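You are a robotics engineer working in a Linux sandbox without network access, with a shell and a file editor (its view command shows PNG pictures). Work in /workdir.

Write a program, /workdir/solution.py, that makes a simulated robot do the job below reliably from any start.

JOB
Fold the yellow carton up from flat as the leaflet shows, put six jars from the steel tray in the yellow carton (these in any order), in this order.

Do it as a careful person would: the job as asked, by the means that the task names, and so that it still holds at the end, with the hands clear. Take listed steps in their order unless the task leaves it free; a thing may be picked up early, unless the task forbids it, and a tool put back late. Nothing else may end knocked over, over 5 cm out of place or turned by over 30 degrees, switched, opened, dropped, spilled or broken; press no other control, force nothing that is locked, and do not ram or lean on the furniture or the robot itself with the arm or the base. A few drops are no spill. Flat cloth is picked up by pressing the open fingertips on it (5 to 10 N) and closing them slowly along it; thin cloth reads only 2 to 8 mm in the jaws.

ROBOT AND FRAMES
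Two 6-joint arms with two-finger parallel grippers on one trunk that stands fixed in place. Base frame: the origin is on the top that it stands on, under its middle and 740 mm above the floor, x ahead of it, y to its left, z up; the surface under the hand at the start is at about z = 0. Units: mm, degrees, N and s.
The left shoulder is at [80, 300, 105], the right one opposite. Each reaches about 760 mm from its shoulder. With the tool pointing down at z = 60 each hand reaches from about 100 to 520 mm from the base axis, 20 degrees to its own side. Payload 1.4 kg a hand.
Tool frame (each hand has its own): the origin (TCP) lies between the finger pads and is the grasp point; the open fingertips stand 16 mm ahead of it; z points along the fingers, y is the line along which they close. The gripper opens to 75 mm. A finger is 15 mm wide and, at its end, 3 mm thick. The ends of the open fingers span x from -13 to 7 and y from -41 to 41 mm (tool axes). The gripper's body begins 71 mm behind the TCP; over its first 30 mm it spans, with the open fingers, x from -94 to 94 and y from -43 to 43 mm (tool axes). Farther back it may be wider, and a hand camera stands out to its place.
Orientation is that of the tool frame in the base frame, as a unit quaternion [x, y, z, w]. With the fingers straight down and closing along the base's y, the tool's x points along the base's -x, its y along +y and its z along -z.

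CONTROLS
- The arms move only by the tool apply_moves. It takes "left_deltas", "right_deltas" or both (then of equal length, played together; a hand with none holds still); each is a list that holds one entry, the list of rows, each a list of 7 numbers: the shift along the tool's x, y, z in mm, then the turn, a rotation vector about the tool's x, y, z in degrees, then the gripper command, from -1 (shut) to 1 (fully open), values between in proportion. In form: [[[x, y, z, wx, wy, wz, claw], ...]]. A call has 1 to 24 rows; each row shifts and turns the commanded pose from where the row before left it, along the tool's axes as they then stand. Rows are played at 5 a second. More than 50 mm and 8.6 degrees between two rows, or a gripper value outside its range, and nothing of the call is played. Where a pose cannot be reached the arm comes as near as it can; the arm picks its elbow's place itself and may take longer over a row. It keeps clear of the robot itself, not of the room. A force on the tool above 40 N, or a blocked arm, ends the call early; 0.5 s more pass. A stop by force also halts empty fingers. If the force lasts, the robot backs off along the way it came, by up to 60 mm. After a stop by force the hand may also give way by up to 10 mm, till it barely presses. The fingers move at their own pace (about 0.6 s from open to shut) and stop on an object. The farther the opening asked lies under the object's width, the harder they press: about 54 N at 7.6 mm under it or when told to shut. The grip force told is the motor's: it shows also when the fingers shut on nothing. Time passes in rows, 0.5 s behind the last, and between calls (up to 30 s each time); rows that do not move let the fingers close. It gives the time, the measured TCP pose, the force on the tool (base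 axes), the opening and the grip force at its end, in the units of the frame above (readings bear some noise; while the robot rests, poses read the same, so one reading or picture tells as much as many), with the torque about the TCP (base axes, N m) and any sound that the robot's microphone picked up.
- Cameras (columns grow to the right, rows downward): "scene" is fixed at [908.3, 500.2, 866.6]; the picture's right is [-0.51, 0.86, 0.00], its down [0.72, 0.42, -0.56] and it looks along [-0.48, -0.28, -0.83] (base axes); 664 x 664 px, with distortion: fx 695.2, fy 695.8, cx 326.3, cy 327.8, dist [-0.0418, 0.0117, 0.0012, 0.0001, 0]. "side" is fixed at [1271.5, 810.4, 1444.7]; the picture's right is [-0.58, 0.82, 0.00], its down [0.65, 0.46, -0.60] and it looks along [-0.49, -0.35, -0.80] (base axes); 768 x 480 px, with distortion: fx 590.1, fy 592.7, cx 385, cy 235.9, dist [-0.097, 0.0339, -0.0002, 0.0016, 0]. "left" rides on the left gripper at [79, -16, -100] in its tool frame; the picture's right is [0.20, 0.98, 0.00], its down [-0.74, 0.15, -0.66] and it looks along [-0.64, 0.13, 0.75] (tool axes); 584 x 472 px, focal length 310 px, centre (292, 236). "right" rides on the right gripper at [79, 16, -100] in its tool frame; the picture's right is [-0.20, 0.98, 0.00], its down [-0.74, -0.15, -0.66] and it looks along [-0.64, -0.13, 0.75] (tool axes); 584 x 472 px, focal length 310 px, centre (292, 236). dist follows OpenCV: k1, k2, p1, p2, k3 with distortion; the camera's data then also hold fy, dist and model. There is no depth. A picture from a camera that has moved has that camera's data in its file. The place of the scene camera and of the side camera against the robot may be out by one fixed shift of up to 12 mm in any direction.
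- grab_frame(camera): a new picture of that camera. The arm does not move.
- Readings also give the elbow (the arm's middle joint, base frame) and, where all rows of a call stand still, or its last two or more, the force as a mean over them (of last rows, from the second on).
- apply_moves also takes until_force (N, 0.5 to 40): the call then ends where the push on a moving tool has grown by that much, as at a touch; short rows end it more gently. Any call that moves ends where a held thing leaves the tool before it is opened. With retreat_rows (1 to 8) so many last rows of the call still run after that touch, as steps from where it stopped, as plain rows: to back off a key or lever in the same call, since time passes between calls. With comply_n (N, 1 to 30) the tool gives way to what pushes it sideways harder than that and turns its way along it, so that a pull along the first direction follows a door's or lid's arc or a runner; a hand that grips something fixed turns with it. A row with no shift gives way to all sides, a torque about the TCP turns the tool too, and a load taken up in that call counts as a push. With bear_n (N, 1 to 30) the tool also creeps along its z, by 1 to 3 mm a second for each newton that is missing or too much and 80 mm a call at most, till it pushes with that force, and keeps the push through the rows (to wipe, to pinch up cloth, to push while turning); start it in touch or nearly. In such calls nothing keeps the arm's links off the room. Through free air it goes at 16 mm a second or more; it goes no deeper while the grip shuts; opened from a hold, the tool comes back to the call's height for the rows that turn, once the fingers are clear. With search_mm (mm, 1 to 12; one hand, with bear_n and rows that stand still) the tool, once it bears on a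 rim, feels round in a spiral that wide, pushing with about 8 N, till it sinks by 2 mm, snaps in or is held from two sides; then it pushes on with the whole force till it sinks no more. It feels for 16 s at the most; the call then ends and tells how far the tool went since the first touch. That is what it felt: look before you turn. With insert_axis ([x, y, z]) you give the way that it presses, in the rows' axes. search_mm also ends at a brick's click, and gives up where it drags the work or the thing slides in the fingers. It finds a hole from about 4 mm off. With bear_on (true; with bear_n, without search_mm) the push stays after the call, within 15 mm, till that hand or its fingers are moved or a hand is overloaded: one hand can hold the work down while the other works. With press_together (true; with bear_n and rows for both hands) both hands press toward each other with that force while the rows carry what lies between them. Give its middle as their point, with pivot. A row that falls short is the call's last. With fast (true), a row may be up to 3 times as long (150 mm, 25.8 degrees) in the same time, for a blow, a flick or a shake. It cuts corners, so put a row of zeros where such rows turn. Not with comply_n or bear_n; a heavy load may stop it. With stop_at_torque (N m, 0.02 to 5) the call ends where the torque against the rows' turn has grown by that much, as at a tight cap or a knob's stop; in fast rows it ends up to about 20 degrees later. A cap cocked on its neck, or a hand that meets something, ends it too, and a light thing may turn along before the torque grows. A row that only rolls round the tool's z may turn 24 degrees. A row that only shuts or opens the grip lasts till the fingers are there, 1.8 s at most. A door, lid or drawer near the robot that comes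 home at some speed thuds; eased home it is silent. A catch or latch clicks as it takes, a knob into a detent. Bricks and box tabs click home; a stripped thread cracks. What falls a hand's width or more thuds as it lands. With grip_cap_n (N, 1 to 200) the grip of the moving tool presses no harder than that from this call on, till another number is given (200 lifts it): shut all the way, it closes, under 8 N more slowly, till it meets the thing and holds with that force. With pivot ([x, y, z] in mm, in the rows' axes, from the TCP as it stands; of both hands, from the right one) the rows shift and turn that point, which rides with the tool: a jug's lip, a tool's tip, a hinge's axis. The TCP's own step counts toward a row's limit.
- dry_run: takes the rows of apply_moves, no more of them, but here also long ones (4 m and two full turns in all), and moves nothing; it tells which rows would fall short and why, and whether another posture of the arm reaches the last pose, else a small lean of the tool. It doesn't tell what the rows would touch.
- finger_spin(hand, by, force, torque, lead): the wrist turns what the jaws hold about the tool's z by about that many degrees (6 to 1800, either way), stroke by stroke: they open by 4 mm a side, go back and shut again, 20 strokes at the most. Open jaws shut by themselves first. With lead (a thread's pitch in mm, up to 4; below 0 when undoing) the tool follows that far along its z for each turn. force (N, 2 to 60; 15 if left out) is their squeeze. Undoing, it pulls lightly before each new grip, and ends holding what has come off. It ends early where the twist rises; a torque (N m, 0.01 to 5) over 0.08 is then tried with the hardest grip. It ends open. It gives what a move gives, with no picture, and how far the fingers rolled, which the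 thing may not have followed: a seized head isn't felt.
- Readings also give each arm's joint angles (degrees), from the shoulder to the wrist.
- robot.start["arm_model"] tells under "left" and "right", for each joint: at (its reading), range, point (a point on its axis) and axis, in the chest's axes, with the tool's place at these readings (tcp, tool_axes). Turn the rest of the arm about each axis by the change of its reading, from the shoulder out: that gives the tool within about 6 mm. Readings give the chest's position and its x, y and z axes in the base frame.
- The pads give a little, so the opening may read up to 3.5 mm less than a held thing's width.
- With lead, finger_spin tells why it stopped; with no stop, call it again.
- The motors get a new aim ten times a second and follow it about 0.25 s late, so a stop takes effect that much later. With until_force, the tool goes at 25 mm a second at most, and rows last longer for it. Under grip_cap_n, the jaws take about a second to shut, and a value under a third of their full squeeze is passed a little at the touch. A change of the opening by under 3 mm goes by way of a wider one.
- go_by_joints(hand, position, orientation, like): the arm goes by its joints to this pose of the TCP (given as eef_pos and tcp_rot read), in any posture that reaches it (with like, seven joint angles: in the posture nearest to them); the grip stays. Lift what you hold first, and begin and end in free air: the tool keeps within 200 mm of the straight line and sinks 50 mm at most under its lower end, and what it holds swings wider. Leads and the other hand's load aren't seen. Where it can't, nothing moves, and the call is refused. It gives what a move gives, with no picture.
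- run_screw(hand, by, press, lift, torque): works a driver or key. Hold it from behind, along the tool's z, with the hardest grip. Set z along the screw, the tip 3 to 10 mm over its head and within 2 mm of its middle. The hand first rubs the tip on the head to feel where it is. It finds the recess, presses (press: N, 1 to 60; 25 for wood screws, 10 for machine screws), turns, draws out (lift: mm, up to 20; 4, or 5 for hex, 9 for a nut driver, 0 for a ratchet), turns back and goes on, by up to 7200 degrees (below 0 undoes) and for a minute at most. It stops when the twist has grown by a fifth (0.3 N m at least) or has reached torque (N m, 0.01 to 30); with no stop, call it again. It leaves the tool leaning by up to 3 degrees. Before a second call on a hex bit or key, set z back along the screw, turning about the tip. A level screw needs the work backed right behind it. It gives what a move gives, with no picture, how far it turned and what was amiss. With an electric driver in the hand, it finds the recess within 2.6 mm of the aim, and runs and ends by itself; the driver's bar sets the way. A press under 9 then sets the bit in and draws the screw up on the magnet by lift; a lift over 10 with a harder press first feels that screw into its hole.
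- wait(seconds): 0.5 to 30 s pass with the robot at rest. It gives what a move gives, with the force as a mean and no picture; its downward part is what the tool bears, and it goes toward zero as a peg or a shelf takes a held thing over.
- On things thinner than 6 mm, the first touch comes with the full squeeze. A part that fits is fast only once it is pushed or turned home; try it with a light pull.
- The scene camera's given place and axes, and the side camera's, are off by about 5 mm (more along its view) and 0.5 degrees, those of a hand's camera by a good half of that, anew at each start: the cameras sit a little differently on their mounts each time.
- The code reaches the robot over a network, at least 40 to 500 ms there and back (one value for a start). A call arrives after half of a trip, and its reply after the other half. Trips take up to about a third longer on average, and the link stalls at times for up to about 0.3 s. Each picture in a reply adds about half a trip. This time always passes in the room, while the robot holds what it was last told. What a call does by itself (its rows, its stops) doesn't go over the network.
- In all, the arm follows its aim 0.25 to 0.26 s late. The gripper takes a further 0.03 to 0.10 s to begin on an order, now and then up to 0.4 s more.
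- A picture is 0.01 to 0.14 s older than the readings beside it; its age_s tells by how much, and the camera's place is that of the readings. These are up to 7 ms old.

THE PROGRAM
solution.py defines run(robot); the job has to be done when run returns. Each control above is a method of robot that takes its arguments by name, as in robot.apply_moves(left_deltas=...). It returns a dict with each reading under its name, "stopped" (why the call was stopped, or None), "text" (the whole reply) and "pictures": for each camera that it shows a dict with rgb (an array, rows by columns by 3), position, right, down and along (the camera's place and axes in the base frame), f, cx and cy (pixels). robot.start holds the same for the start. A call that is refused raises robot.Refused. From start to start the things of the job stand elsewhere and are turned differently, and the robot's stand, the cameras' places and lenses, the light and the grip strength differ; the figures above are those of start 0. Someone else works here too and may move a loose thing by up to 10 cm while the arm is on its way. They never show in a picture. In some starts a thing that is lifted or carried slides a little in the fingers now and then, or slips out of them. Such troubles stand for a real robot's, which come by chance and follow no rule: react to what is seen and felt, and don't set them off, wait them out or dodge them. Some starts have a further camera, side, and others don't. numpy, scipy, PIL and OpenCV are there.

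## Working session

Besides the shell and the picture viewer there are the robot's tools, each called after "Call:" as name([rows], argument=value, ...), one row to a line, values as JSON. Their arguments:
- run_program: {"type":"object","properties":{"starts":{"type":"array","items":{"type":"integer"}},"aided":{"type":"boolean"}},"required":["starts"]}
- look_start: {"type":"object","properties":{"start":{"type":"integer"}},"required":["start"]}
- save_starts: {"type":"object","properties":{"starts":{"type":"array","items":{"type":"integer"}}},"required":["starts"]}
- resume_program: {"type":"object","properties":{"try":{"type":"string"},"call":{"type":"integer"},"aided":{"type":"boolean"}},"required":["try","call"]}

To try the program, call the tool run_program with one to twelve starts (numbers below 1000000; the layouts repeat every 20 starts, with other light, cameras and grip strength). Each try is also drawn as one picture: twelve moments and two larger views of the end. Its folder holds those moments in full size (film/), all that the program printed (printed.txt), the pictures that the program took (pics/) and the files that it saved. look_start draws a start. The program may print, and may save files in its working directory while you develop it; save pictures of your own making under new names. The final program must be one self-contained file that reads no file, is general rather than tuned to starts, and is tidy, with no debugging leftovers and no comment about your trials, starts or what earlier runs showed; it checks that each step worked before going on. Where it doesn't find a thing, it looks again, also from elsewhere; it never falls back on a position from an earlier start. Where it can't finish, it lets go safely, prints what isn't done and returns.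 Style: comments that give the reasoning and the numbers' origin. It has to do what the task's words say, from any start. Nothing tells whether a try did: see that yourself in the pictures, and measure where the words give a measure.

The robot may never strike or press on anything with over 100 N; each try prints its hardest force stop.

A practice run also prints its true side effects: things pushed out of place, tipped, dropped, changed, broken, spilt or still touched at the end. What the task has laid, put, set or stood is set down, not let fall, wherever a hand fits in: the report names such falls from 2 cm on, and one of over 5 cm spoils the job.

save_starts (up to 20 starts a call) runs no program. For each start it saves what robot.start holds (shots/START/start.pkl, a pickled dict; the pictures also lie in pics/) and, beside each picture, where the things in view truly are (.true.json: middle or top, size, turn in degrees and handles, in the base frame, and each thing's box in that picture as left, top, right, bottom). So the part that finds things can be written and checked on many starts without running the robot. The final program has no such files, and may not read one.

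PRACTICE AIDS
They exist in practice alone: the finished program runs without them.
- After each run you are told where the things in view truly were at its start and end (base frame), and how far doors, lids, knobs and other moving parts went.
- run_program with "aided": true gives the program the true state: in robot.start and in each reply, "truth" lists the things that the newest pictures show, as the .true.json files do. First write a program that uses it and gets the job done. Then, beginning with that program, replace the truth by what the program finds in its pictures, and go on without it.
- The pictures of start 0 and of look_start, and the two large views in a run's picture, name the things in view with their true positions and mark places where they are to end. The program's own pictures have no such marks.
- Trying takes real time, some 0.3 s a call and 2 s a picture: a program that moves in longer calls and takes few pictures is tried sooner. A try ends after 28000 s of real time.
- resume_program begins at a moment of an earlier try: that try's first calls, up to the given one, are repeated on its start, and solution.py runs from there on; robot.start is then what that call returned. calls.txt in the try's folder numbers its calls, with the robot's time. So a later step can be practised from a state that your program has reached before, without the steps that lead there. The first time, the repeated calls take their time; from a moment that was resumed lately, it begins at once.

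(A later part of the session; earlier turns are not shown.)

```bash
cd /workdir && ./L 11 98 200 150 | sed 's/stops so far.*N//' ; echo ====; ./L 12 112 200 150 | sed 's/stops so far.*N//'
```

```text
98 258s let_go [408,396,88] e[0,-3,-2] f[-2,-1,-3] g30.2 | [351,310,144] w-76 e+-84 e--86 o-50
 99 see [340,308,-216] sh0.86 j6 moved[0,-2,2] 0.4s err[2,-1,0] 
 style 10 cost [52.]
100 263s approach [143,451,104] e[0,-1,0] f[0,-1,2] g74.8 | [351,310,144] w+80 w-76 e++82 e+-84
 101 see [340,308,-216] sh0.92 j6 moved[0,0,0] 0.4s err[2,-1,0] 
102 266s bend [155,441,-13] e[-42,28,-51] f[-2,3,-1] g74.8 | [351,310,144] w+80 w-76 e++82 e+-84 left hand out of reach, approached as far as the arm 
103 268s bend [166,440,4] e[-74,59,-58] f[0,3,6] g2.0 | [316,280,132] z44 T24 w+80 w-76 e++82 e+-83 t+10 i+39 left hand out of reach, approached as fa
104 270s let_go [104,477,39] e[-3,-1,-13] f[2,-3,-1] g29.8 | [312,287,135] w+80 w-76 e++82 e+-83 i+12
 105 see [302,286,-226] w+81 w-77 e++82 e+-84 e-+81 e--85 t+7 i+5 o-48 sh0.95 j6 moved[-39,-22,-10] 0.5s err[2,-1,-1] i+:-7 t+:5
>> lift_end o+ @105 cpu32
 style 10 cost [164.]
106 273s approach [127,458,88] e[-4,-3,-16] f[0,0,0] g74.9 | [312,287,135] w+80 w-76 e++82 e+-83 i+12
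 107 see [302,286,-226] sh0.94 j6 moved[0,0,0] 0.4s err[2,-1,-1] i+:-7 t+:5
108 277s bend [158,424,-32] e[-20,12,-70] f[0,3,0] g74.9 | [361,347,161] z34 T48 w+80 w-76 e++81 e+-83 t+5 i+19 left hand out of reach, approached as 
109 279s bend [163,432,-32] e[-53,58,-94] f[0,4,1] g1.8 | [255,333,141] z102 T67 w+80 w-76 e++80 e+-81 t+14 i+86 left hand out of reach, approached as
110 281s let_go [119,466,26] e[0,-11,0] f[2,-5,-1] g30.1 | [316,323,143] w+80 w-76 e++80 e+-81 i+37
 111 see [305,322,-218] w+82 w-77 e++79 e+-83 e-+80 e--83 t+15 i+14 o-47 sh0.86 j6 moved[4,36,8] 0.5s err[2,0,-1] i+:-23 t+:13
>> lift_end o+ @111 cpu33
 style 10 cost [184.]
112 284s approach [112,465,105] e[0,-6,1] f[1,2,0] g75.1 | [316,323,143] w+80 w-76 e++80 e+-81 i+37
 113 see [306,322,-218] sh0.89 j6 moved[0,0,0] 0.3s err[2,0,-1] i+:-22 t+:14
114 288s bend [149,428,-10] e[-17,-2,-48] f[-2,2,-1] g75.1 | [317,323,142] w+80 w-76 e++80 e+-81 i+36 left hand out of reach, approached as far as the
115 291s bend [212,393,65] e[4,-5,3] f[-5,-1,1] g2.9 | [334,311,142] z8 T6 w+80 w-76 e++88 e+-88 o+83 t+15 i+3
116 296s bend [212,393,65] e[4,-4,3] f[-2,-1,3] g2.9 | [334,312,143] z8 T6 w+80 w-76 e++88 e+-88 o+83 t+15 i+3
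117 298s bend [181,424,54] e[4,3,0] f[0,-6,-2] g2.6 | [325,320,140] z5 T3 w+80 w-76 e++83 e+-85 o+54 t+5 i+3
118 300s let_go [143,447,124] e[1,-1,-1] f[0,-4,-3] g30.4 | [325,320,140] w+80 w-76 e++83 e+-85 o+45 t+5 i+16
 119 see [316,317,-220] w+81 w-77 e++81 e+-84 e-+80 e--85 o+46 t+10 i+11 o-47 sh0.95 j6 moved[11,-5,-3] 0.5s err[4,-3,0] i+:-6 t+:5
>> lock_end i+ @119 cpu35
>> carry @119 cpu35
120 310s approach [389,400,89] e[2,-1,2] f[2,2,2] g44.6 | [325,320,140] w-76 e+-85 e--83 o+45 t+5 o-45
 121 see [315,319,-220] sh0.78 j6 moved[-1,2,0] 0.4s err[3,-1,0] 
122 314s carry [383,394,44] e[1,-1,1] f[-2,-1,0] g2.1 | [326,321,140] w+80 w-77 e+-85 e--83 o+45 t+5 o-45
123 316s carry [425,218,48] e[4,-2,2] f[8,-1,1] g2.1 | [336,222,91] z3 T1 w+80 w-77 e+-85 e--83 o+45 t+5 o-45
124 318s let_go [433,219,91] e[1,-1,1] f[-5,0,-4] g30.2 | [336,222,91] w-77 e+-85 e--83 o+45 t+5 o-45
 125 see [327,221,-269] sh0.92 j6 moved[7,1,1] 0.4s err[4,-1,0] t+:5
 style 9 cost [60.]
126 324s approach [318,419,109] e[1,-1,0] f[3,2,2] g44.1 | [336,222,91] w+80 w-77 e++83 e+-85 o+45 t+5 i+16
 127 see [327,221,-269] sh0.89 j6 moved[0,1,0] 0.4s err[4,0,0] i+:-5 t+:5
128 328s lock_end [324,408,82] e[2,-1,0] f[0,0,0] g2.2 | [336,222,91] w+80 w-77 e++83 e+-85 o+44 t+5 i+19
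129 331s lock_end [323,314,81] e[0,1,0] f[-5,6,-1] g2.2 | [336,211,92] w+80 w-77 e++87 e+-86 o+78 t+12 i+62
130 337s lock_end [324,306,65] e[1,1,6] f[2,-3,4] g0.0 | [336,211,92] w+81 w-81 e++89 e+-89 o+88 t+13 i+101
131 342s lock_end [321,343,48] e[-3,-4,21] f[0,1,0] g28.3 | [333,228,92] z4 T1 w+84 w-84 e++90 e+-90 o+89 t+23 i+123 STOP 20 th
132 344s lock_end [323,347,35] e[-1,0,8] f[-1,0,0] g15.3 | [332,224,91] w+84 w-84 e++90 e+-90 o+90 t+48 i+121 STOP 3 the held t
133 345s lock_end [323,347,34] e[-1,0,7] f[-1,0,6] g15.0 | [332,224,91] w+84 w-84 e++90 e+-90 o+90 t+48 i+122
134 346s lock_end [324,348,34] e[-1,1,7] f[-2,-1,4] g8.4 | [332,222,91] w+84 w-84 e++90 e+-90 o+91 t+56 i+123
135 348s lock_end [324,346,34] e[-1,0,6] f[-4,-1,0] g8.9 | [332,222,91] w+84 w-85 e++90 e+-90 o+90 t+58 i+121
136 349s lock_end [324,348,33] e[3,2,13] f[-1,-1,9] g8.8 | [332,222,91] w+84 w-85 e++90 e+-90 o+90 t+59 i+120
137 351s lock_end [324,347,33] e[8,3,20] f[0,0,15] g8.9 | [332,222,91] w+84 w-85 e++90 e+-90 o+90 t+60 i+120
138 352s lock_end [323,348,26] e[12,5,21] f[0,0,14] g8.9 | [333,222,91] w+84 w-85 e++90 e+-90 o+90 t+60 i+120
139 354s lock_end [322,347,18] e[16,5,20] f[2,0,13] g9.0 | [333,222,91] w+84 w-85 e++90 e+-90 o+90 t+60 i+119
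140 355s lock_end [321,350,24] e[-4,4,-4] f[0,-1,0] g59.6 | [332,233,92] w+84 w-84 e++88 e+-88 o+81 t+39 i+87
141 357s let_go [322,348,87] e[0,1,-2] f[0,0,-4] g59.6 | [333,220,91] w+83 w-84 e++83 e+-85 o+52 t+33 i+71
 142 see [325,220,-270] w+82 w-85 e++84 e+-86 e-+82 e--83 o+53 t+51 i+53 o-46 sh1.00 j6 moved[-2,-1,0] 0.6s err[4,0,-1] i+:-18 t+:17
>> lock_end i+ @142 cpu42
 style 9 cost [60.]
143 362s approach [316,320,106] e[-1,-1,0] f[0,0,2] g43.6 | [333,220,91] w+83 w-84 e++83 e+-85 o+52 t+33 i+71
 144 see [325,219,-270] sh0.97 j6 moved[0,0,0] 0.5s err[4,0,-1] i+:-19 t+:15
145 365s lock_end [321,348,67] e[0,0,-1] f[1,-1,0] g2.1 | [333,217,91] w+83 w-84 e++83 e+-84 o+49 t+33 i+70
146 366s lock_end [321,348,68] e[0,0,-3] f[1,-1,-1] g2.1 | [333,217,91] w+83 w-84 e++83 e+-84 o+49 t+33 i+70
147 372s lock_end [321,306,70] e[0,2,11] f[0,-3,6] g0.0 | [333,203,92] w+86 w-86 e++86 e+-86 o+55 t+36 i+85
148 378s lock_end [321,336,66] e[-1,-9,39] f[-1,-2,27] g15.9 | [333,211,92] w+86 w-86 e++97 e+-97 o+57 t+36 i+86
149 379s lock_end [322,335,66] e[0,-11,39] f[-2,-2,28] g0.0 | [333,211,92] w+86 w-86 e++94 e+-94 o+56 t+36 i+86
150 380s lock_end [323,352,67] e[0,6,39] f[-2,2,26] g59.2 | [333,211,91] w+87 w-87 e++122 e+-123 o+62 t+35 i+86
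151 382s let_go [319,349,88] e[-1,3,0] f[-1,2,-2] g59.4 | [333,210,92] w+83 w-84 e++84 e+-86 o+52 t+33 i+71
 152 see [325,210,-269] w+82 w-87 e++84 e+-87 e-+82 e--85 o+53 t+60 i+29 o-45 sh0.99 j6 moved[0,-10,0] 0.5s err[4,1,-1] i+:-42 t+:26
>> lock_end i+ @152 cpu44
 style 10 cost [3.]
153 386s approach [324,317,104] e[1,1,0] f[1,0,2] g43.6 | [333,210,92] w+83 w-84 e++84 e+-86 o+52 t+33 i+71
 154 see [324,211,-269] sh0.96 j6 moved[0,0,0] 0.4s err[4,1,-1] i+:-41 t+:28
155 390s lock_end [325,340,75] e[2,0,-1] f[0,-1,0] g2.1 | [334,204,91] w+83 w-84 e++83 e+-85 o+44 t+31 i+66
156 392s lock_end [323,332,72] e[0,1,-1] f[-4,3,0] g2.1 | [333,207,92] w+83 w-84 e++83 e+-85 o+51 t+31 i+70
157 397s lock_end [322,295,67] e[0,1,7] f[-2,-1,2] g0.0 | [333,202,93] w+86 w-86 e++87 e+-87 o+66 t+36 i+84
158 403s lock_end [322,337,66] e[-1,1,39] f[-1,3,27] g27.2 | [332,206,93] w+86 w-86 e++91 e+-90 o+73 t+15 i+106
159 409s lock_end [321,337,66] e[-2,1,39] f[-1,1,29] g18.6 | [332,206,93] w+88 w-87 e++94 e+-93 o+78 t+12 i+111
160 410s lock_end [322,337,67] e[-2,1,38] f[-1,1,28] g19.2 | [332,206,93] w+88 w-88 e++94 e+-94 o+78 t+20 i+104
161 412s lock_end [321,337,63] e[0,1,43] f[0,2,31] g19.2 | [332,206,93] w+88 w-88 e++93 e+-93 o+78 t+20 i+104
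162 413s lock_end [320,337,63] e[3,2,50] f[-1,1,33] g19.2 | [332,206,93] w+88 w-88 e++91 e+-91 o+78 t+21 i+104
163 414s lock_end [315,336,72] e[2,3,67] f[2,1,5] g28.9 | [331,202,94] w+84 w-84 e++86 e+-86 o+67 t+31 i+85  stopp
164 416s lock_end [309,336,74] e[-1,3,76] f[1,0,3] g23.3 | [330,196,93] w+84 w-84 e++85 e+-86 o+62 t+34 i+80  stop
165 417s lock_end [311,345,65] e[-12,9,37] f[-4,4,30] g59.8 | [331,196,93] w+86 w-86 e++90 e+-90 o+67 t+36 i+84 
166 419s let_go [324,340,83] e[1,4,-5] f[-4,0,0] g60.2 | [333,194,93] w+84 w-84 e++84 e+-86 o+57 t+32 i+76 
 167 see [323,218,-268] w+82 w-87 e++87 e+-87 e-+81 e--85 o+84 t+80 i+100 o-47 sh0.76 j6 moved[-1,8,1] 0.5s err[3,25,-1] i+:24 t+:48 o+:27
>> lock_end i+ @167 cpu46
 style 10 cost [0.]
168 421s approach [324,344,77] e[4,0,-6] f[4,-1,3] g50.2 | [333,194,93] w+84 w-84 e++83 e+-85 o+50 t+34 i+83 
 169 see [323,223,-268] sh0.72 j6 moved[0,5,0] 0.5s err[3,30,-1] i+:17 t+:46 o+:34
170 424s lock_end [322,341,64] e[2,-4,36] f[0,2,33] g49.6 | [333,194,93] w+87 w-86 e++88 e+-89 o+51 t+34 i+88 
171 426s lock_end [322,320,64] e[3,-24,37] f[-2,-3,32] g0.2 | [333,194,93] w+87 w-87 e++86 e+-87 o+51 t+34 i+88 
172 427s lock_end [322,340,64] e[3,-5,35] f[-1,0,30] g59.4 | [333,194,93] w+86 w-86 e++107 e+-108 o+55 t+33 i+89 
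173 429s let_go [323,341,81] e[4,-3,-8] f[-6,0,-3] g59.8 | [333,194,93] w+84 w-84 e++84 e+-86 o+54 t+32 i+78 
 174 see [324,215,-268] w+82 w-87 e++87 e+-88 e-+80 e--84 o+79 t+75 i+97 o-47 sh0.75 j6 moved[0,-3,0] 0.5s err[3,22,-1] i+:19 t+:43 o+:25
175 433s go [117,382,128] e[6,3,-11] f[2,0,1] g75.1 | [333,193,93] w+83 e++83 e+-85 o+52 t+31 i+71 
 176 see [323,219,-268] w+80 w-87 e++87 e+-87 e-+81 e--85 o+82 t+76 i+98 o-47 sh0.77 j6 moved[0,0,0] 0.5s err[3,26,-1] t+:45 i+:28 o+:30
>> lock_end i+ @176 cpu48
 style 10 cost [0.]
177 437s approach [321,345,77] e[2,0,-6] f[4,1,2] g49.6 | [333,193,93] w+83 w-84 e++83 e+-85 o+52 t+33 i+80 
 178 see [325,193,-268] sh0.70 j6 moved[1,-25,0] 0.4s err[4,1,-1] i+:18 t+:43 o+:31
 TROUBLE lock_end the carton has been moved
179 440s withdraw [325,345,116] e[4,0,-12] f[-1,1,-2] g74.5 | [333,191,93] w+83 w-84 e++83 e+-85 o+52 t+31 i+71 
 180 see [324,219,-268] sh0.75 j6 moved[-1,26,0] 0.4s err[4,28,-1] i+:28 t+:45 o+:31
FAIL [('fold', 1336), ('each', 1327), ('until', 1213)] Trouble('an end is not locked (the carton has been moved)')
real 1177 cpu 49
====
112 266s bend [301,355,64] e[2,-2,2] f[-2,0,0] g2.8 | [354,251,121] z7 T2 w+79 w-78 e++99 e+-98 o+92
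113 267s bend [281,390,54] e[2,0,0] f[-2,-2,-1] g2.7 | [349,260,121] z5 T1 w+79 w-78 e++85 e+-81 o+57
114 269s let_go [257,427,126] e[1,-2,0] f[-2,-5,-3] g29.7 | [349,260,121] w+79 w-78 e++85 e+-79 o+50
 115 see [362,258,-240] w+80 w-80 e++85 e+-78 e-+84 e--83 o+52 o-46 sh0.99 j6 moved[0,7,0] 0.5s err[2,1,-1] 
>> lock_end i+ @115 cpu35
>> carry @115 cpu35
116 278s approach [273,204,86] e[1,-1,1] f[1,0,3] g44.0 | [349,260,121] w+79 w-78 e++85 e-+85 o+50 o-47
 117 see [361,258,-240] sh1.00 j6 moved[0,0,0] 0.4s err[1,1,-1] 
118 281s carry [277,207,46] e[0,-1,2] f[1,-1,0] g2.0 | [349,261,121] w+80 w-78 e++85 e-+85 o+50 o-47
119 283s carry [263,220,48] e[2,0,1] f[2,-1,0] g2.0 | [350,227,91] z3 T1 w+80 w-78 e++85 e-+85 o+50 o-47
120 284s let_go [254,220,90] e[0,0,-1] f[2,1,1] g30.1 | [350,227,91] w+79 w-78 e++85 e-+85 o+50 o-47
 121 see [363,223,-269] sh0.99 j6 moved[3,3,1] 0.4s err[2,-1,0] 
 style 9 cost [63.]
122 289s approach [352,432,106] e[0,0,2] f[1,1,2] g44.0 | [350,227,91] w+79 w-78 e++85 e+-78 o+50
 123 see [363,223,-269] sh1.00 j6 moved[0,-1,0] 0.4s err[2,-2,0] 
124 292s lock_end [356,419,81] e[-1,-2,4] f[0,1,3] g2.1 | [351,231,92] w+79 w-78 e++84 e+-78 o+38 t+13 i+15
125 295s lock_end [358,314,83] e[-1,-1,1] f[-4,4,1] g2.1 | [352,226,91] w+79 w-78 e++93 e+-92 o+91 t+20 i+40
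126 301s lock_end [359,309,64] e[1,2,6] f[0,0,2] g0.1 | [352,224,91] w+84 w-84 e++92 e+-91 e-+84 o+90 t+65 i+44
127 306s lock_end [358,345,33] e[-1,-4,6] f[5,1,5] g17.1 | [350,224,91] w+85 w-85 e++90 e+-90 o+90 t+77 i+91
128 308s lock_end [358,346,33] e[-1,-3,6] f[2,0,4] g8.3 | [353,221,92] z3 T1 w+85 w-85 e++90 e+-90 o+90 t+66 i+114
129 309s lock_end [358,346,33] e[-2,-4,5] f[1,0,2] g9.2 | [352,222,91] w+85 w-85 e++90 e+-90 o+90 t+66 i+114
130 310s lock_end [358,346,33] e[3,-2,14] f[2,0,9] g9.2 | [352,222,91] w+85 w-85 e++90 e+-90 o+90 t+67 i+113
131 311s lock_end [358,346,32] e[8,-1,23] f[0,0,11] g9.3 | [352,222,91] w+85 w-85 e++90 e+-90 o+90 t+72 i+108
132 312s lock_end [357,346,23] e[12,0,22] f[1,1,12] g9.1 | [352,222,92] w+85 w-85 e++90 e+-90 o+90 t+81 i+100 heard: click, click
133 314s lock_end [359,348,25] e[-1,-2,-3] f[1,0,0] g59.7 | [352,222,92] w+85 w-85 e++90 e+-90 o+90 t+80 i+99
134 316s let_go [356,348,86] e[-1,-1,-2] f[-6,-2,-3] g59.7 | [352,222,92] w+85 w-85 e++90 e+-90 o+90 t+80 i+99
 135 see [365,218,-269] w+86 w-85 e++85 e+-78 e-+85 e--85 o+90 t+79 i+101 o-46 sh0.94 j6 moved[2,-6,0] 0.5s err[2,-2,-1] e+-:-11
>> lock_end i- @135 cpu42
 style 0 cost [306.]
136 321s approach [350,4,105] e[5,-2,11] f[4,-3,5] g44.0 | [352,222,92] w+85 w-85 e-+83 e--83 o-46 the left forearm leant on something, up to 4 N
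 137 see [365,218,-269] sh0.97 j6 moved[0,0,0] 0.4s err[2,-2,-1] 
138 323s lock_end [362,13,80] e[2,-3,10] f[0,-2,4] g2.0 | [352,216,92] w+85 w-85 e-+83 e--83 o-27 t-17 i-22 the left forearm leant on something, up to
139 326s lock_end [364,120,87] e[5,-2,6] f[2,0,4] g2.0 | [364,209,91] w+85 w-85 e-+90 e--90 o-90 t-21 i-39
140 332s lock_end [359,139,50] e[1,-1,-1] f[7,-2,0] g0.0 | [358,211,90] w+85 w-85 e-+86 e--84 i+99 o-51 t-43 i-17
141 338s lock_end [354,99,35] e[-7,3,12] f[-2,2,5] g21.3 | [358,213,90] w+85 w-91 e-+98 e--95 o-40 t-38 i-16
142 339s lock_end [359,94,34] e[-4,1,8] f[-3,2,3] g14.1 | [362,212,91] w+85 w-91 e-+97 e--94 o-40 t-38 i-16
143 341s lock_end [364,90,35] e[0,-2,9] f[0,0,3] g1.8 | [373,217,88] z5 T1 w+85 w-91 e-+94 e--92 o-41 t-38 i-16
144 342s lock_end [363,92,32] e[-1,0,4] f[-1,1,1] g60.2 | [373,204,89] w+85 w-91 e-+86 e--88 o-35 t-38 i-16
145 344s let_go [355,90,84] e[1,-1,-3] f[4,-3,-1] g60.2 | [373,204,89] w+85 w-91 e-+86 e--88 o-40 t-38 i-16
 146 see [385,198,-272] w+86 w-91 e++84 e+-81 e-+87 e--88 o+87 t+79 i+101 o-32 t-53 i-30 sh0.91 j6 moved[20,-20,-3] 0.6s err[2,-3,-1] i-:14 o-:-8 t-:
>> lock_end i- @146 cpu44
 style 2 cost [64.]
147 347s approach [373,48,96] e[1,-2,-3] f[6,-2,2] g44.2 | [373,204,89] w+85 w-91 e-+86 e--88 o-40 t-38 i-16
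 148 see [386,198,-272] sh0.90 j6 moved[0,0,0] 0.5s err[2,-4,-1] i-:16 t-:17 o-:-8
149 350s lock_end [378,38,74] e[1,0,2] f[-1,0,0] g2.1 | [372,200,89] w+85 w-91 e-+85 e--88 o-44 t-48 i-21
150 352s lock_end [379,64,69] e[2,-3,4] f[4,-1,1] g2.1 | [374,198,89] w+85 w-91 e-+85 e--89 o-57 t-68 i-26
151 357s lock_end [379,119,56] e[0,-2,8] f[4,-1,5] g2.3 | [366,283,90] w+85 w-91 e-+85 e--88 o-44 t-72 i-8
152 363s lock_end [377,78,27] e[-3,5,1] f[0,0,1] g14.6 | [365,265,90] w+85 w-91 e-+84 e--84 o-6 t-59 i-19
153 364s lock_end [377,77,29] e[-3,4,3] f[0,0,2] g2.5 | [369,267,89] w+85 w-91 e-+84 e--83 o-5 t-72 i-12
154 366s lock_end [379,73,29] e[-1,0,1] f[1,-1,1] g59.8 | [369,275,89] w+85 w-90 e-+84 e--83 o-10 t-44 i-13
155 367s let_go [377,72,84] e[0,0,-4] f[-7,6,-3] g59.7 | [369,275,89] w+85 w-90 e-+84 e--84 o-15 t-44 i-13
 156 see [383,269,-272] w+86 w-92 e++83 e+-81 e-+86 e--87 o+86 t+79 i+100 o-60 t--3 i--5 sh0.94 j6 moved[-2,71,1] 0.4s err[3,-3,-1] i-:-18 t-:-47 o-:
>> lock_end i- @156 cpu46
 style 0 cost [180.]
157 370s approach [357,70,104] e[2,-2,-2] f[2,-3,1] g43.6 | [369,275,89] w+85 w-90 e-+84 e--84 o-16 t-44 i-13
 158 see [383,269,-272] sh0.91 j6 moved[0,0,0] 0.4s err[3,-3,-1] i-:-18 t-:-47 o-:44
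159 373s lock_end [372,79,80] e[2,-3,-1] f[1,-2,-1] g1.9 | [371,287,89] w+85 w-90 e-+84 e--84 o-19 t-37 i-11
160 376s lock_end [375,175,82] e[3,-1,1] f[0,0,3] g1.9 | [374,289,90] z3 T1 w+85 w-89 e-+84 e--87 o-52 t-71 i-27
161 382s lock_end [381,186,75] e[8,-4,23] f[-3,2,10] g0.2 | [373,299,89] w+86 w-89 e-+91 e--87 o-54 t-84 i-32
162 387s lock_end [373,142,23] e[-3,-2,-3] f[1,0,0] g14.8 | [394,871,-81] T175 heard: thud
163 389s lock_end [374,143,23] e[-2,-1,-3] f[1,0,-1] g0.0 | [395,870,-81] T175 
164 390s lock_end [376,142,26] e[-1,-1,-3] f[0,-1,-2] g60.0 | [395,870,-81] T175 
165 391s let_go [369,143,84] e[1,-1,-3] f[0,1,-2] g60.0 | [395,870,-81] T175 
 166 see [149,178,-236] w+86 w-92 e++83 e+-81 e-+86 e--87 o+86 t+79 i+100 o-90 t-80 i-100 sh0.00 j6 moved[-234,-91,36] 0.5s err[-256,-689,-155] 
167 396s go [128,402,143] e[2,0,1] f[3,1,3] g75.1 | [395,870,-81] T175 
 168 see [539,219,-236] w+86 w-92 e++83 e+-81 e-+86 e--87 o+86 t+79 i+100 o-70 sh0.00 j6 moved[156,-50,36] 0.5s err[133,-648,-155] 
169 399s go [197,267,215] e[0,-3,-2] f[1,3,-1] g75.1 | [395,870,-81] T175 
 170 see [539,219,-236] w+86 w-92 e++83 e+-81 e-+86 e--87 o+86 t+79 i+100 o-70 sh0.00 j6 moved[156,-50,36] 0.5s err[133,-648,-155] 
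 TROUBLE lock_end the carton is not to be made out
171 402s withdraw [197,265,216] e[0,-2,1] f[0,0,2] g75.1 | [395,870,-81] T175 
 172 see [-68,290,-200] sh0.00 j6 moved[-217,112,36] 0.4s err[-474,-577,-119] 
173 405s go [126,400,144] e[0,-2,2] f[0,-2,0] g75.1 | [395,870,-81] T175 
 174 see [-53,354,-200] sh0.00 j6 moved[-202,176,36] 0.4s err[-459,-513,-119] 
175 409s go [198,268,216] e[1,-1,-1] f[2,3,1] g75.1 | [395,870,-81] T175 
 176 see [-68,292,-199] sh0.00 j6 moved[-217,114,37] 0.4s err[-474,-575,-118] 
FAIL [('fold', 1336), ('each', 1327), ('until', 1211), ('look', 1042)] Trouble('the carton is not to be made out')
real 1137 cpu 51
```

```bash
cd /workdir && sed -n '100,104p;113,115p' runs/026_start11/calls.txt | cut -c1-260; grep -h "^10[23] " runs/026_start11/log.txt; ls runs/026_start11; ./L 3 0 36 170 | grep -v " go " ; ./L 3 150 195 150 | sed 's/stops so far.*N//'
```

```text
100 263.0 s apply_moves
101 263.4 s grab_frame
102 266.3 s apply_moves
103 267.9 s apply_moves
104 270.2 s apply_moves
113 284.7 s grab_frame
114 288.1 s apply_moves
115 290.9 s apply_moves
102 266s bend [155,441,-13] e[-42,28,-51] f[-2,3,-1] g74.8 | [351,310,144] w+80 w-76 e++82 e+-84 left hand out of reach, approached as far as the arm can: row 7 (row 7: the arm would meet the robot's body; s
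103 268s bend [166,440,4] e[-74,59,-58] f[0,3,6] g2.0 | [316,280,132] z44 T24 w+80 w-76 e++82 e+-83 t+10 i+39 left hand out of reach, approached as far as the arm can: row 1 (row 1: the arm would meet the robot's body; s
calls.txt
film
film.png
log.txt
pics
printed.txt
shots.pkl
solution.py
state.pkl
2 3s touch [303,220,17] e[2,1,8] f[2,0,7] g0.0 | [315,213,19] 
3 4s touch [306,218,52] e[1,1,-2] f[1,0,-2] g0.0 | [315,213,19] 
19 29s touch [288,213,18] e[0,-2,8] f[3,-2,6] g0.1 | [315,213,19] 
20 30s touch [290,212,50] e[-2,0,-4] f[-4,2,-3] g0.1 | [315,213,19] 
 35 see [299,214,19] sh0.99 j6 moved[0,0,0] 0.4s err[-16,1,0] 
SURVEY [299.2 214.1 18.7] off [-15.8 1.1 -0. ] zero [-0.3 -0.1 -0.4 3.8 -0.5 -1.7] [ 0.7 0.2 -2.9] {'left': array([ 0.2, 0.3, -0.2, -0.4, -0. , -0. ]), 'scene': ar
>> raise_wall w+ @35 cpu10
>> push @35 cpu10
 shove [173,25,0] [135,139,0]
36 60s shove [177,18,58] e[1,0,3] f[0,4,0] g0.2 | [315,213,19] 
150 347s lock_end [376,344,30] e[8,-1,22] f[3,1,14] g9.1 | [392,213,92] z3 w+85 w-85 e++90 e+-90 o+90 t+75 i+105
151 349s lock_end [375,344,29] e[13,0,30] f[1,0,15] g9.1 | [392,213,92] w+85 w-85 e++90 e+-90 o+90 t+80 i+101
152 350s lock_end [374,343,18] e[17,1,29] f[2,0,17] g9.5 | [392,213,92] w+85 w-85 e++90 e+-90 o+90 t+82 i+99 heard: click, click
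153 351s lock_end [376,350,27] e[-1,3,-1] f[5,2,0] g59.6 | [390,200,92] w+85 w-85 e++90 e+-90 o+90 t+81 i+98
154 353s let_go [375,349,87] e[1,3,-2] f[-1,-1,-2] g59.6 | [390,200,92] w+85 w-85 e++90 e+-90 o+90 t+81 i+98
 155 see [378,202,-269] w+83 w-86 e++88 e+-88 e-+85 e--86 o+90 t+79 i+100 o-46 t-4 i-7 sh0.98 j6 moved[-2,-19,1] 0.5s err[3,1,-1] 
>> lock_end i- @155 cpu43
 style 0 cost [274.]
156 358s approach [363,-2,105] e[3,1,5] f[7,-9,5] g43.7 | [390,200,92] w+85 w-85 e-+83 e--84 o-45 t-11
 157 see [378,202,-269] sh0.99 j6 moved[0,0,0] 0.5s err[3,1,-1] i-:8 t-:-7
158 361s lock_end [377,5,83] e[2,-2,7] f[0,-4,3] g2.1 | [390,195,92] w+85 w-85 e-+83 e--84 o-37 t-23 i-9 the left forearm leant on something, up to 5 
159 364s lock_end [375,109,83] e[3,1,2] f[0,-1,5] g2.1 | [393,193,90] z3 T1 w+85 w-85 e-+90 e--90 o-90 t-46 i-14
160 370s lock_end [379,119,58] e[6,-1,7] f[2,1,4] g0.0 | [392,200,90] w+86 w-86 e-+90 e--90 o-90 t-98 i-10
161 374s lock_end [373,90,42] e[-4,13,17] f[0,1,0] g28.9 | [386,236,91] w+85 w-85 e-+85 e--85 o-55 t-48 STOP 19 the held thing 
162 376s lock_end [375,83,35] e[-2,6,9] f[-3,3,3] g30.6 | [385,236,92] z13 T5 w+85 w-84 e-+83 e--83 o-49 t-50 i--3
163 377s lock_end [375,83,35] e[-2,6,9] f[2,2,5] g30.4 | [385,236,92] z13 T5 w+84 w-84 e-+83 e--83 o-49 t-50 i--4
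164 379s lock_end [375,83,35] e[-3,7,6] f[1,1,4] g31.3 | [385,236,92] z10 T4 w+85 w-85 e-+83 e--83 o-48 t-50 i--3
165 380s lock_end [375,82,34] e[2,1,20] f[1,1,9] g31.6 | [386,236,91] z10 T4 w+85 w-85 e-+83 e--83 o-48 t-50 i--3
166 381s lock_end [375,83,33] e[9,-4,33] f[4,-3,15] g31.7 | [386,236,91] z11 T4 w+85 w-85 e-+83 e--83 o-48 t-51
167 383s lock_end [375,80,24] e[16,-12,38] f[-3,1,15] g35.3 | [386,236,92] z9 T3 w+86 w-85 e-+82 e--80 o-37 t-63
168 384s lock_end [375,80,22] e[24,-18,49] f[3,-3,22] g35.6 | [385,236,92] z10 T4 w+86 w-85 e-+81 e--80 o-36 t-64
169 385s lock_end [376,77,23] e[-3,1,-5] f[-1,2,0] g59.6 | [385,236,92] w+86 w-85 e-+81 e--80 o-33 t-52
170 387s let_go [372,77,84] e[3,1,-3] f[-1,1,-2] g59.6 | [385,236,92] w+86 w-85 e-+81 e--80 o-36 t-52
 171 see [374,238,-269] w+84 w-88 e++87 e+-88 e-+83 e--85 o+90 t+80 i+102 o-45 t-21 i-25 sh0.99 j6 moved[-4,36,0] 0.5s err[4,1,-1] i-:24 t-:-31 o-:9 
>> lock_end i- @171 cpu46
 style 3 cost [8.]
172 390s approach [380,67,116] e[3,-1,1] f[4,-4,2] g43.8 | [385,236,92] w+86 w-85 e-+81 e--80 o-36 t-52
 173 see [374,238,-269] sh0.99 j6 moved[0,0,0] 0.5s err[4,1,-1] i-:25 t-:-30 o-:8
174 392s lock_end [379,67,84] e[1,0,-1] f[-1,1,0] g2.2 | [386,237,92] w+86 w-85 e-+82 e--81 o-38 t-52
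175 395s lock_end [378,127,79] e[2,0,0] f[0,0,1] g2.2 | [386,233,91] z3 T1 w+86 w-85 e-+87 e--87 o-68 t-77 i-5
176 401s lock_end [376,155,56] e[2,-1,3] f[4,1,2] g0.0 | [386,231,91] w+86 w-86 e-+90 e--90 o-90 t-98 i-11
177 406s lock_end [378,119,43] e[1,7,17] f[-1,1,8] g15.2 | [382,252,92] z63 T28 w+86 w-85 e-+90 e--90 o-90 t-37 i--3
178 408s lock_end [379,122,50] e[3,9,23] f[-2,4,10] g4.9 | [383,253,92] z5 T2 w+86 w-85 e-+90 e--90 o-90 t-4 i--6
179 410s lock_end [379,111,32] e[2,-1,3] f[0,0,1] g60.3 | [384,259,93] w+86 w-85 e-+86 e--87 o-39 t-38
180 412s let_go [379,112,84] e[2,0,-4] f[-3,1,-3] g60.3 | [384,259,93] w+86 w-85 e-+85 e--86 o-44 t-34
 181 see [372,261,-267] w+84 w-88 e++87 e+-88 e-+82 e--86 o+90 t+82 i+103 o-48 t-15 i-19 sh1.00 j6 moved[-2,23,1] 0.5s err[4,1,0] i-:17 t-:-20
>> lock_end i- @181 cpu48
 style 2 cost [60.]
182 414s approach [373,81,113] e[1,-1,-3] f[7,-4,3] g44.0 | [384,260,93] w+86 w-85 e-+85 e--86 o-47 t-34
 183 see [372,262,-268] sh1.00 j6 moved[0,1,0] 0.4s err[3,1,-1] i-:19 t-:-19
184 418s lock_end [377,86,84] e[0,-1,-3] f[2,0,2] g2.1 | [384,257,93] w+86 w-85 e-+85 e--86 o-45 t-34
185 420s lock_end [375,159,81] e[1,-2,0] f[0,-1,2] g2.1 | [385,259,92] z4 T1 w+86 w-85 e-+88 e--88 o-79 t-64 i-6
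186 426s lock_end [373,177,59] e[1,-2,5] f[3,3,4] g0.0 | [384,262,92] w+86 w-86 e-+90 e--90 o-90 t-98 i-10
187 431s lock_end [377,138,32] e[1,2,6] f[3,-2,4] g15.5 | [383,260,93] w+86 w-86 e-+90 e--90 o-90 t-74 i-96
188 432s lock_end [377,137,32] e[1,2,6] f[-2,1,2] g8.5 | [384,264,93] z3 T1 w+86 w-86 e-+90 e--90 o-90 t-68 i-112
189 434s lock_end [377,136,33] e[0,1,4] f[-1,1,3] g9.3 | [384,264,93] z3 T1 w+86 w-86 e-+90 e--90 o-90 t-68 i-112
190 435s lock_end [376,137,31] e[4,-2,15] f[-6,3,5] g9.3 | [384,264,93] w+86 w-86 e-+90 e--90 o-90 t-69 i-111
191 436s lock_end [377,138,30] e[8,-5,26] f[1,0,12] g9.3 | [384,264,93] w+86 w-86 e-+90 e--90 o-90 t-77 i-103
192 438s lock_end [377,139,24] e[13,-8,32] f[0,1,14] g9.3 | [384,264,93] w+86 w-86 e-+90 e--90 o-90 t-81 i-99 heard: click, click
193 439s lock_end [376,137,23] e[-1,2,-5] f[1,0,1] g60.8 | [384,264,93] w+86 w-86 e-+90 e--90 o-90 t-81 i-98
194 440s let_go [375,136,84] e[1,1,-5] f[0,1,-2] g60.8 | [384,264,93] w+86 w-86 e-+90 e--90 o-90 t-81 i-98
 195 see [372,266,-267] w+85 w-89 e++87 e+-88 e-+85 e--86 o+91 t+82 i+104 o-89 t-83 i-105 sh1.00 j6 moved[0,5,0] 0.5s err[4,1,0] i-:7
FOLDED
>> carry @195 cpu50
```

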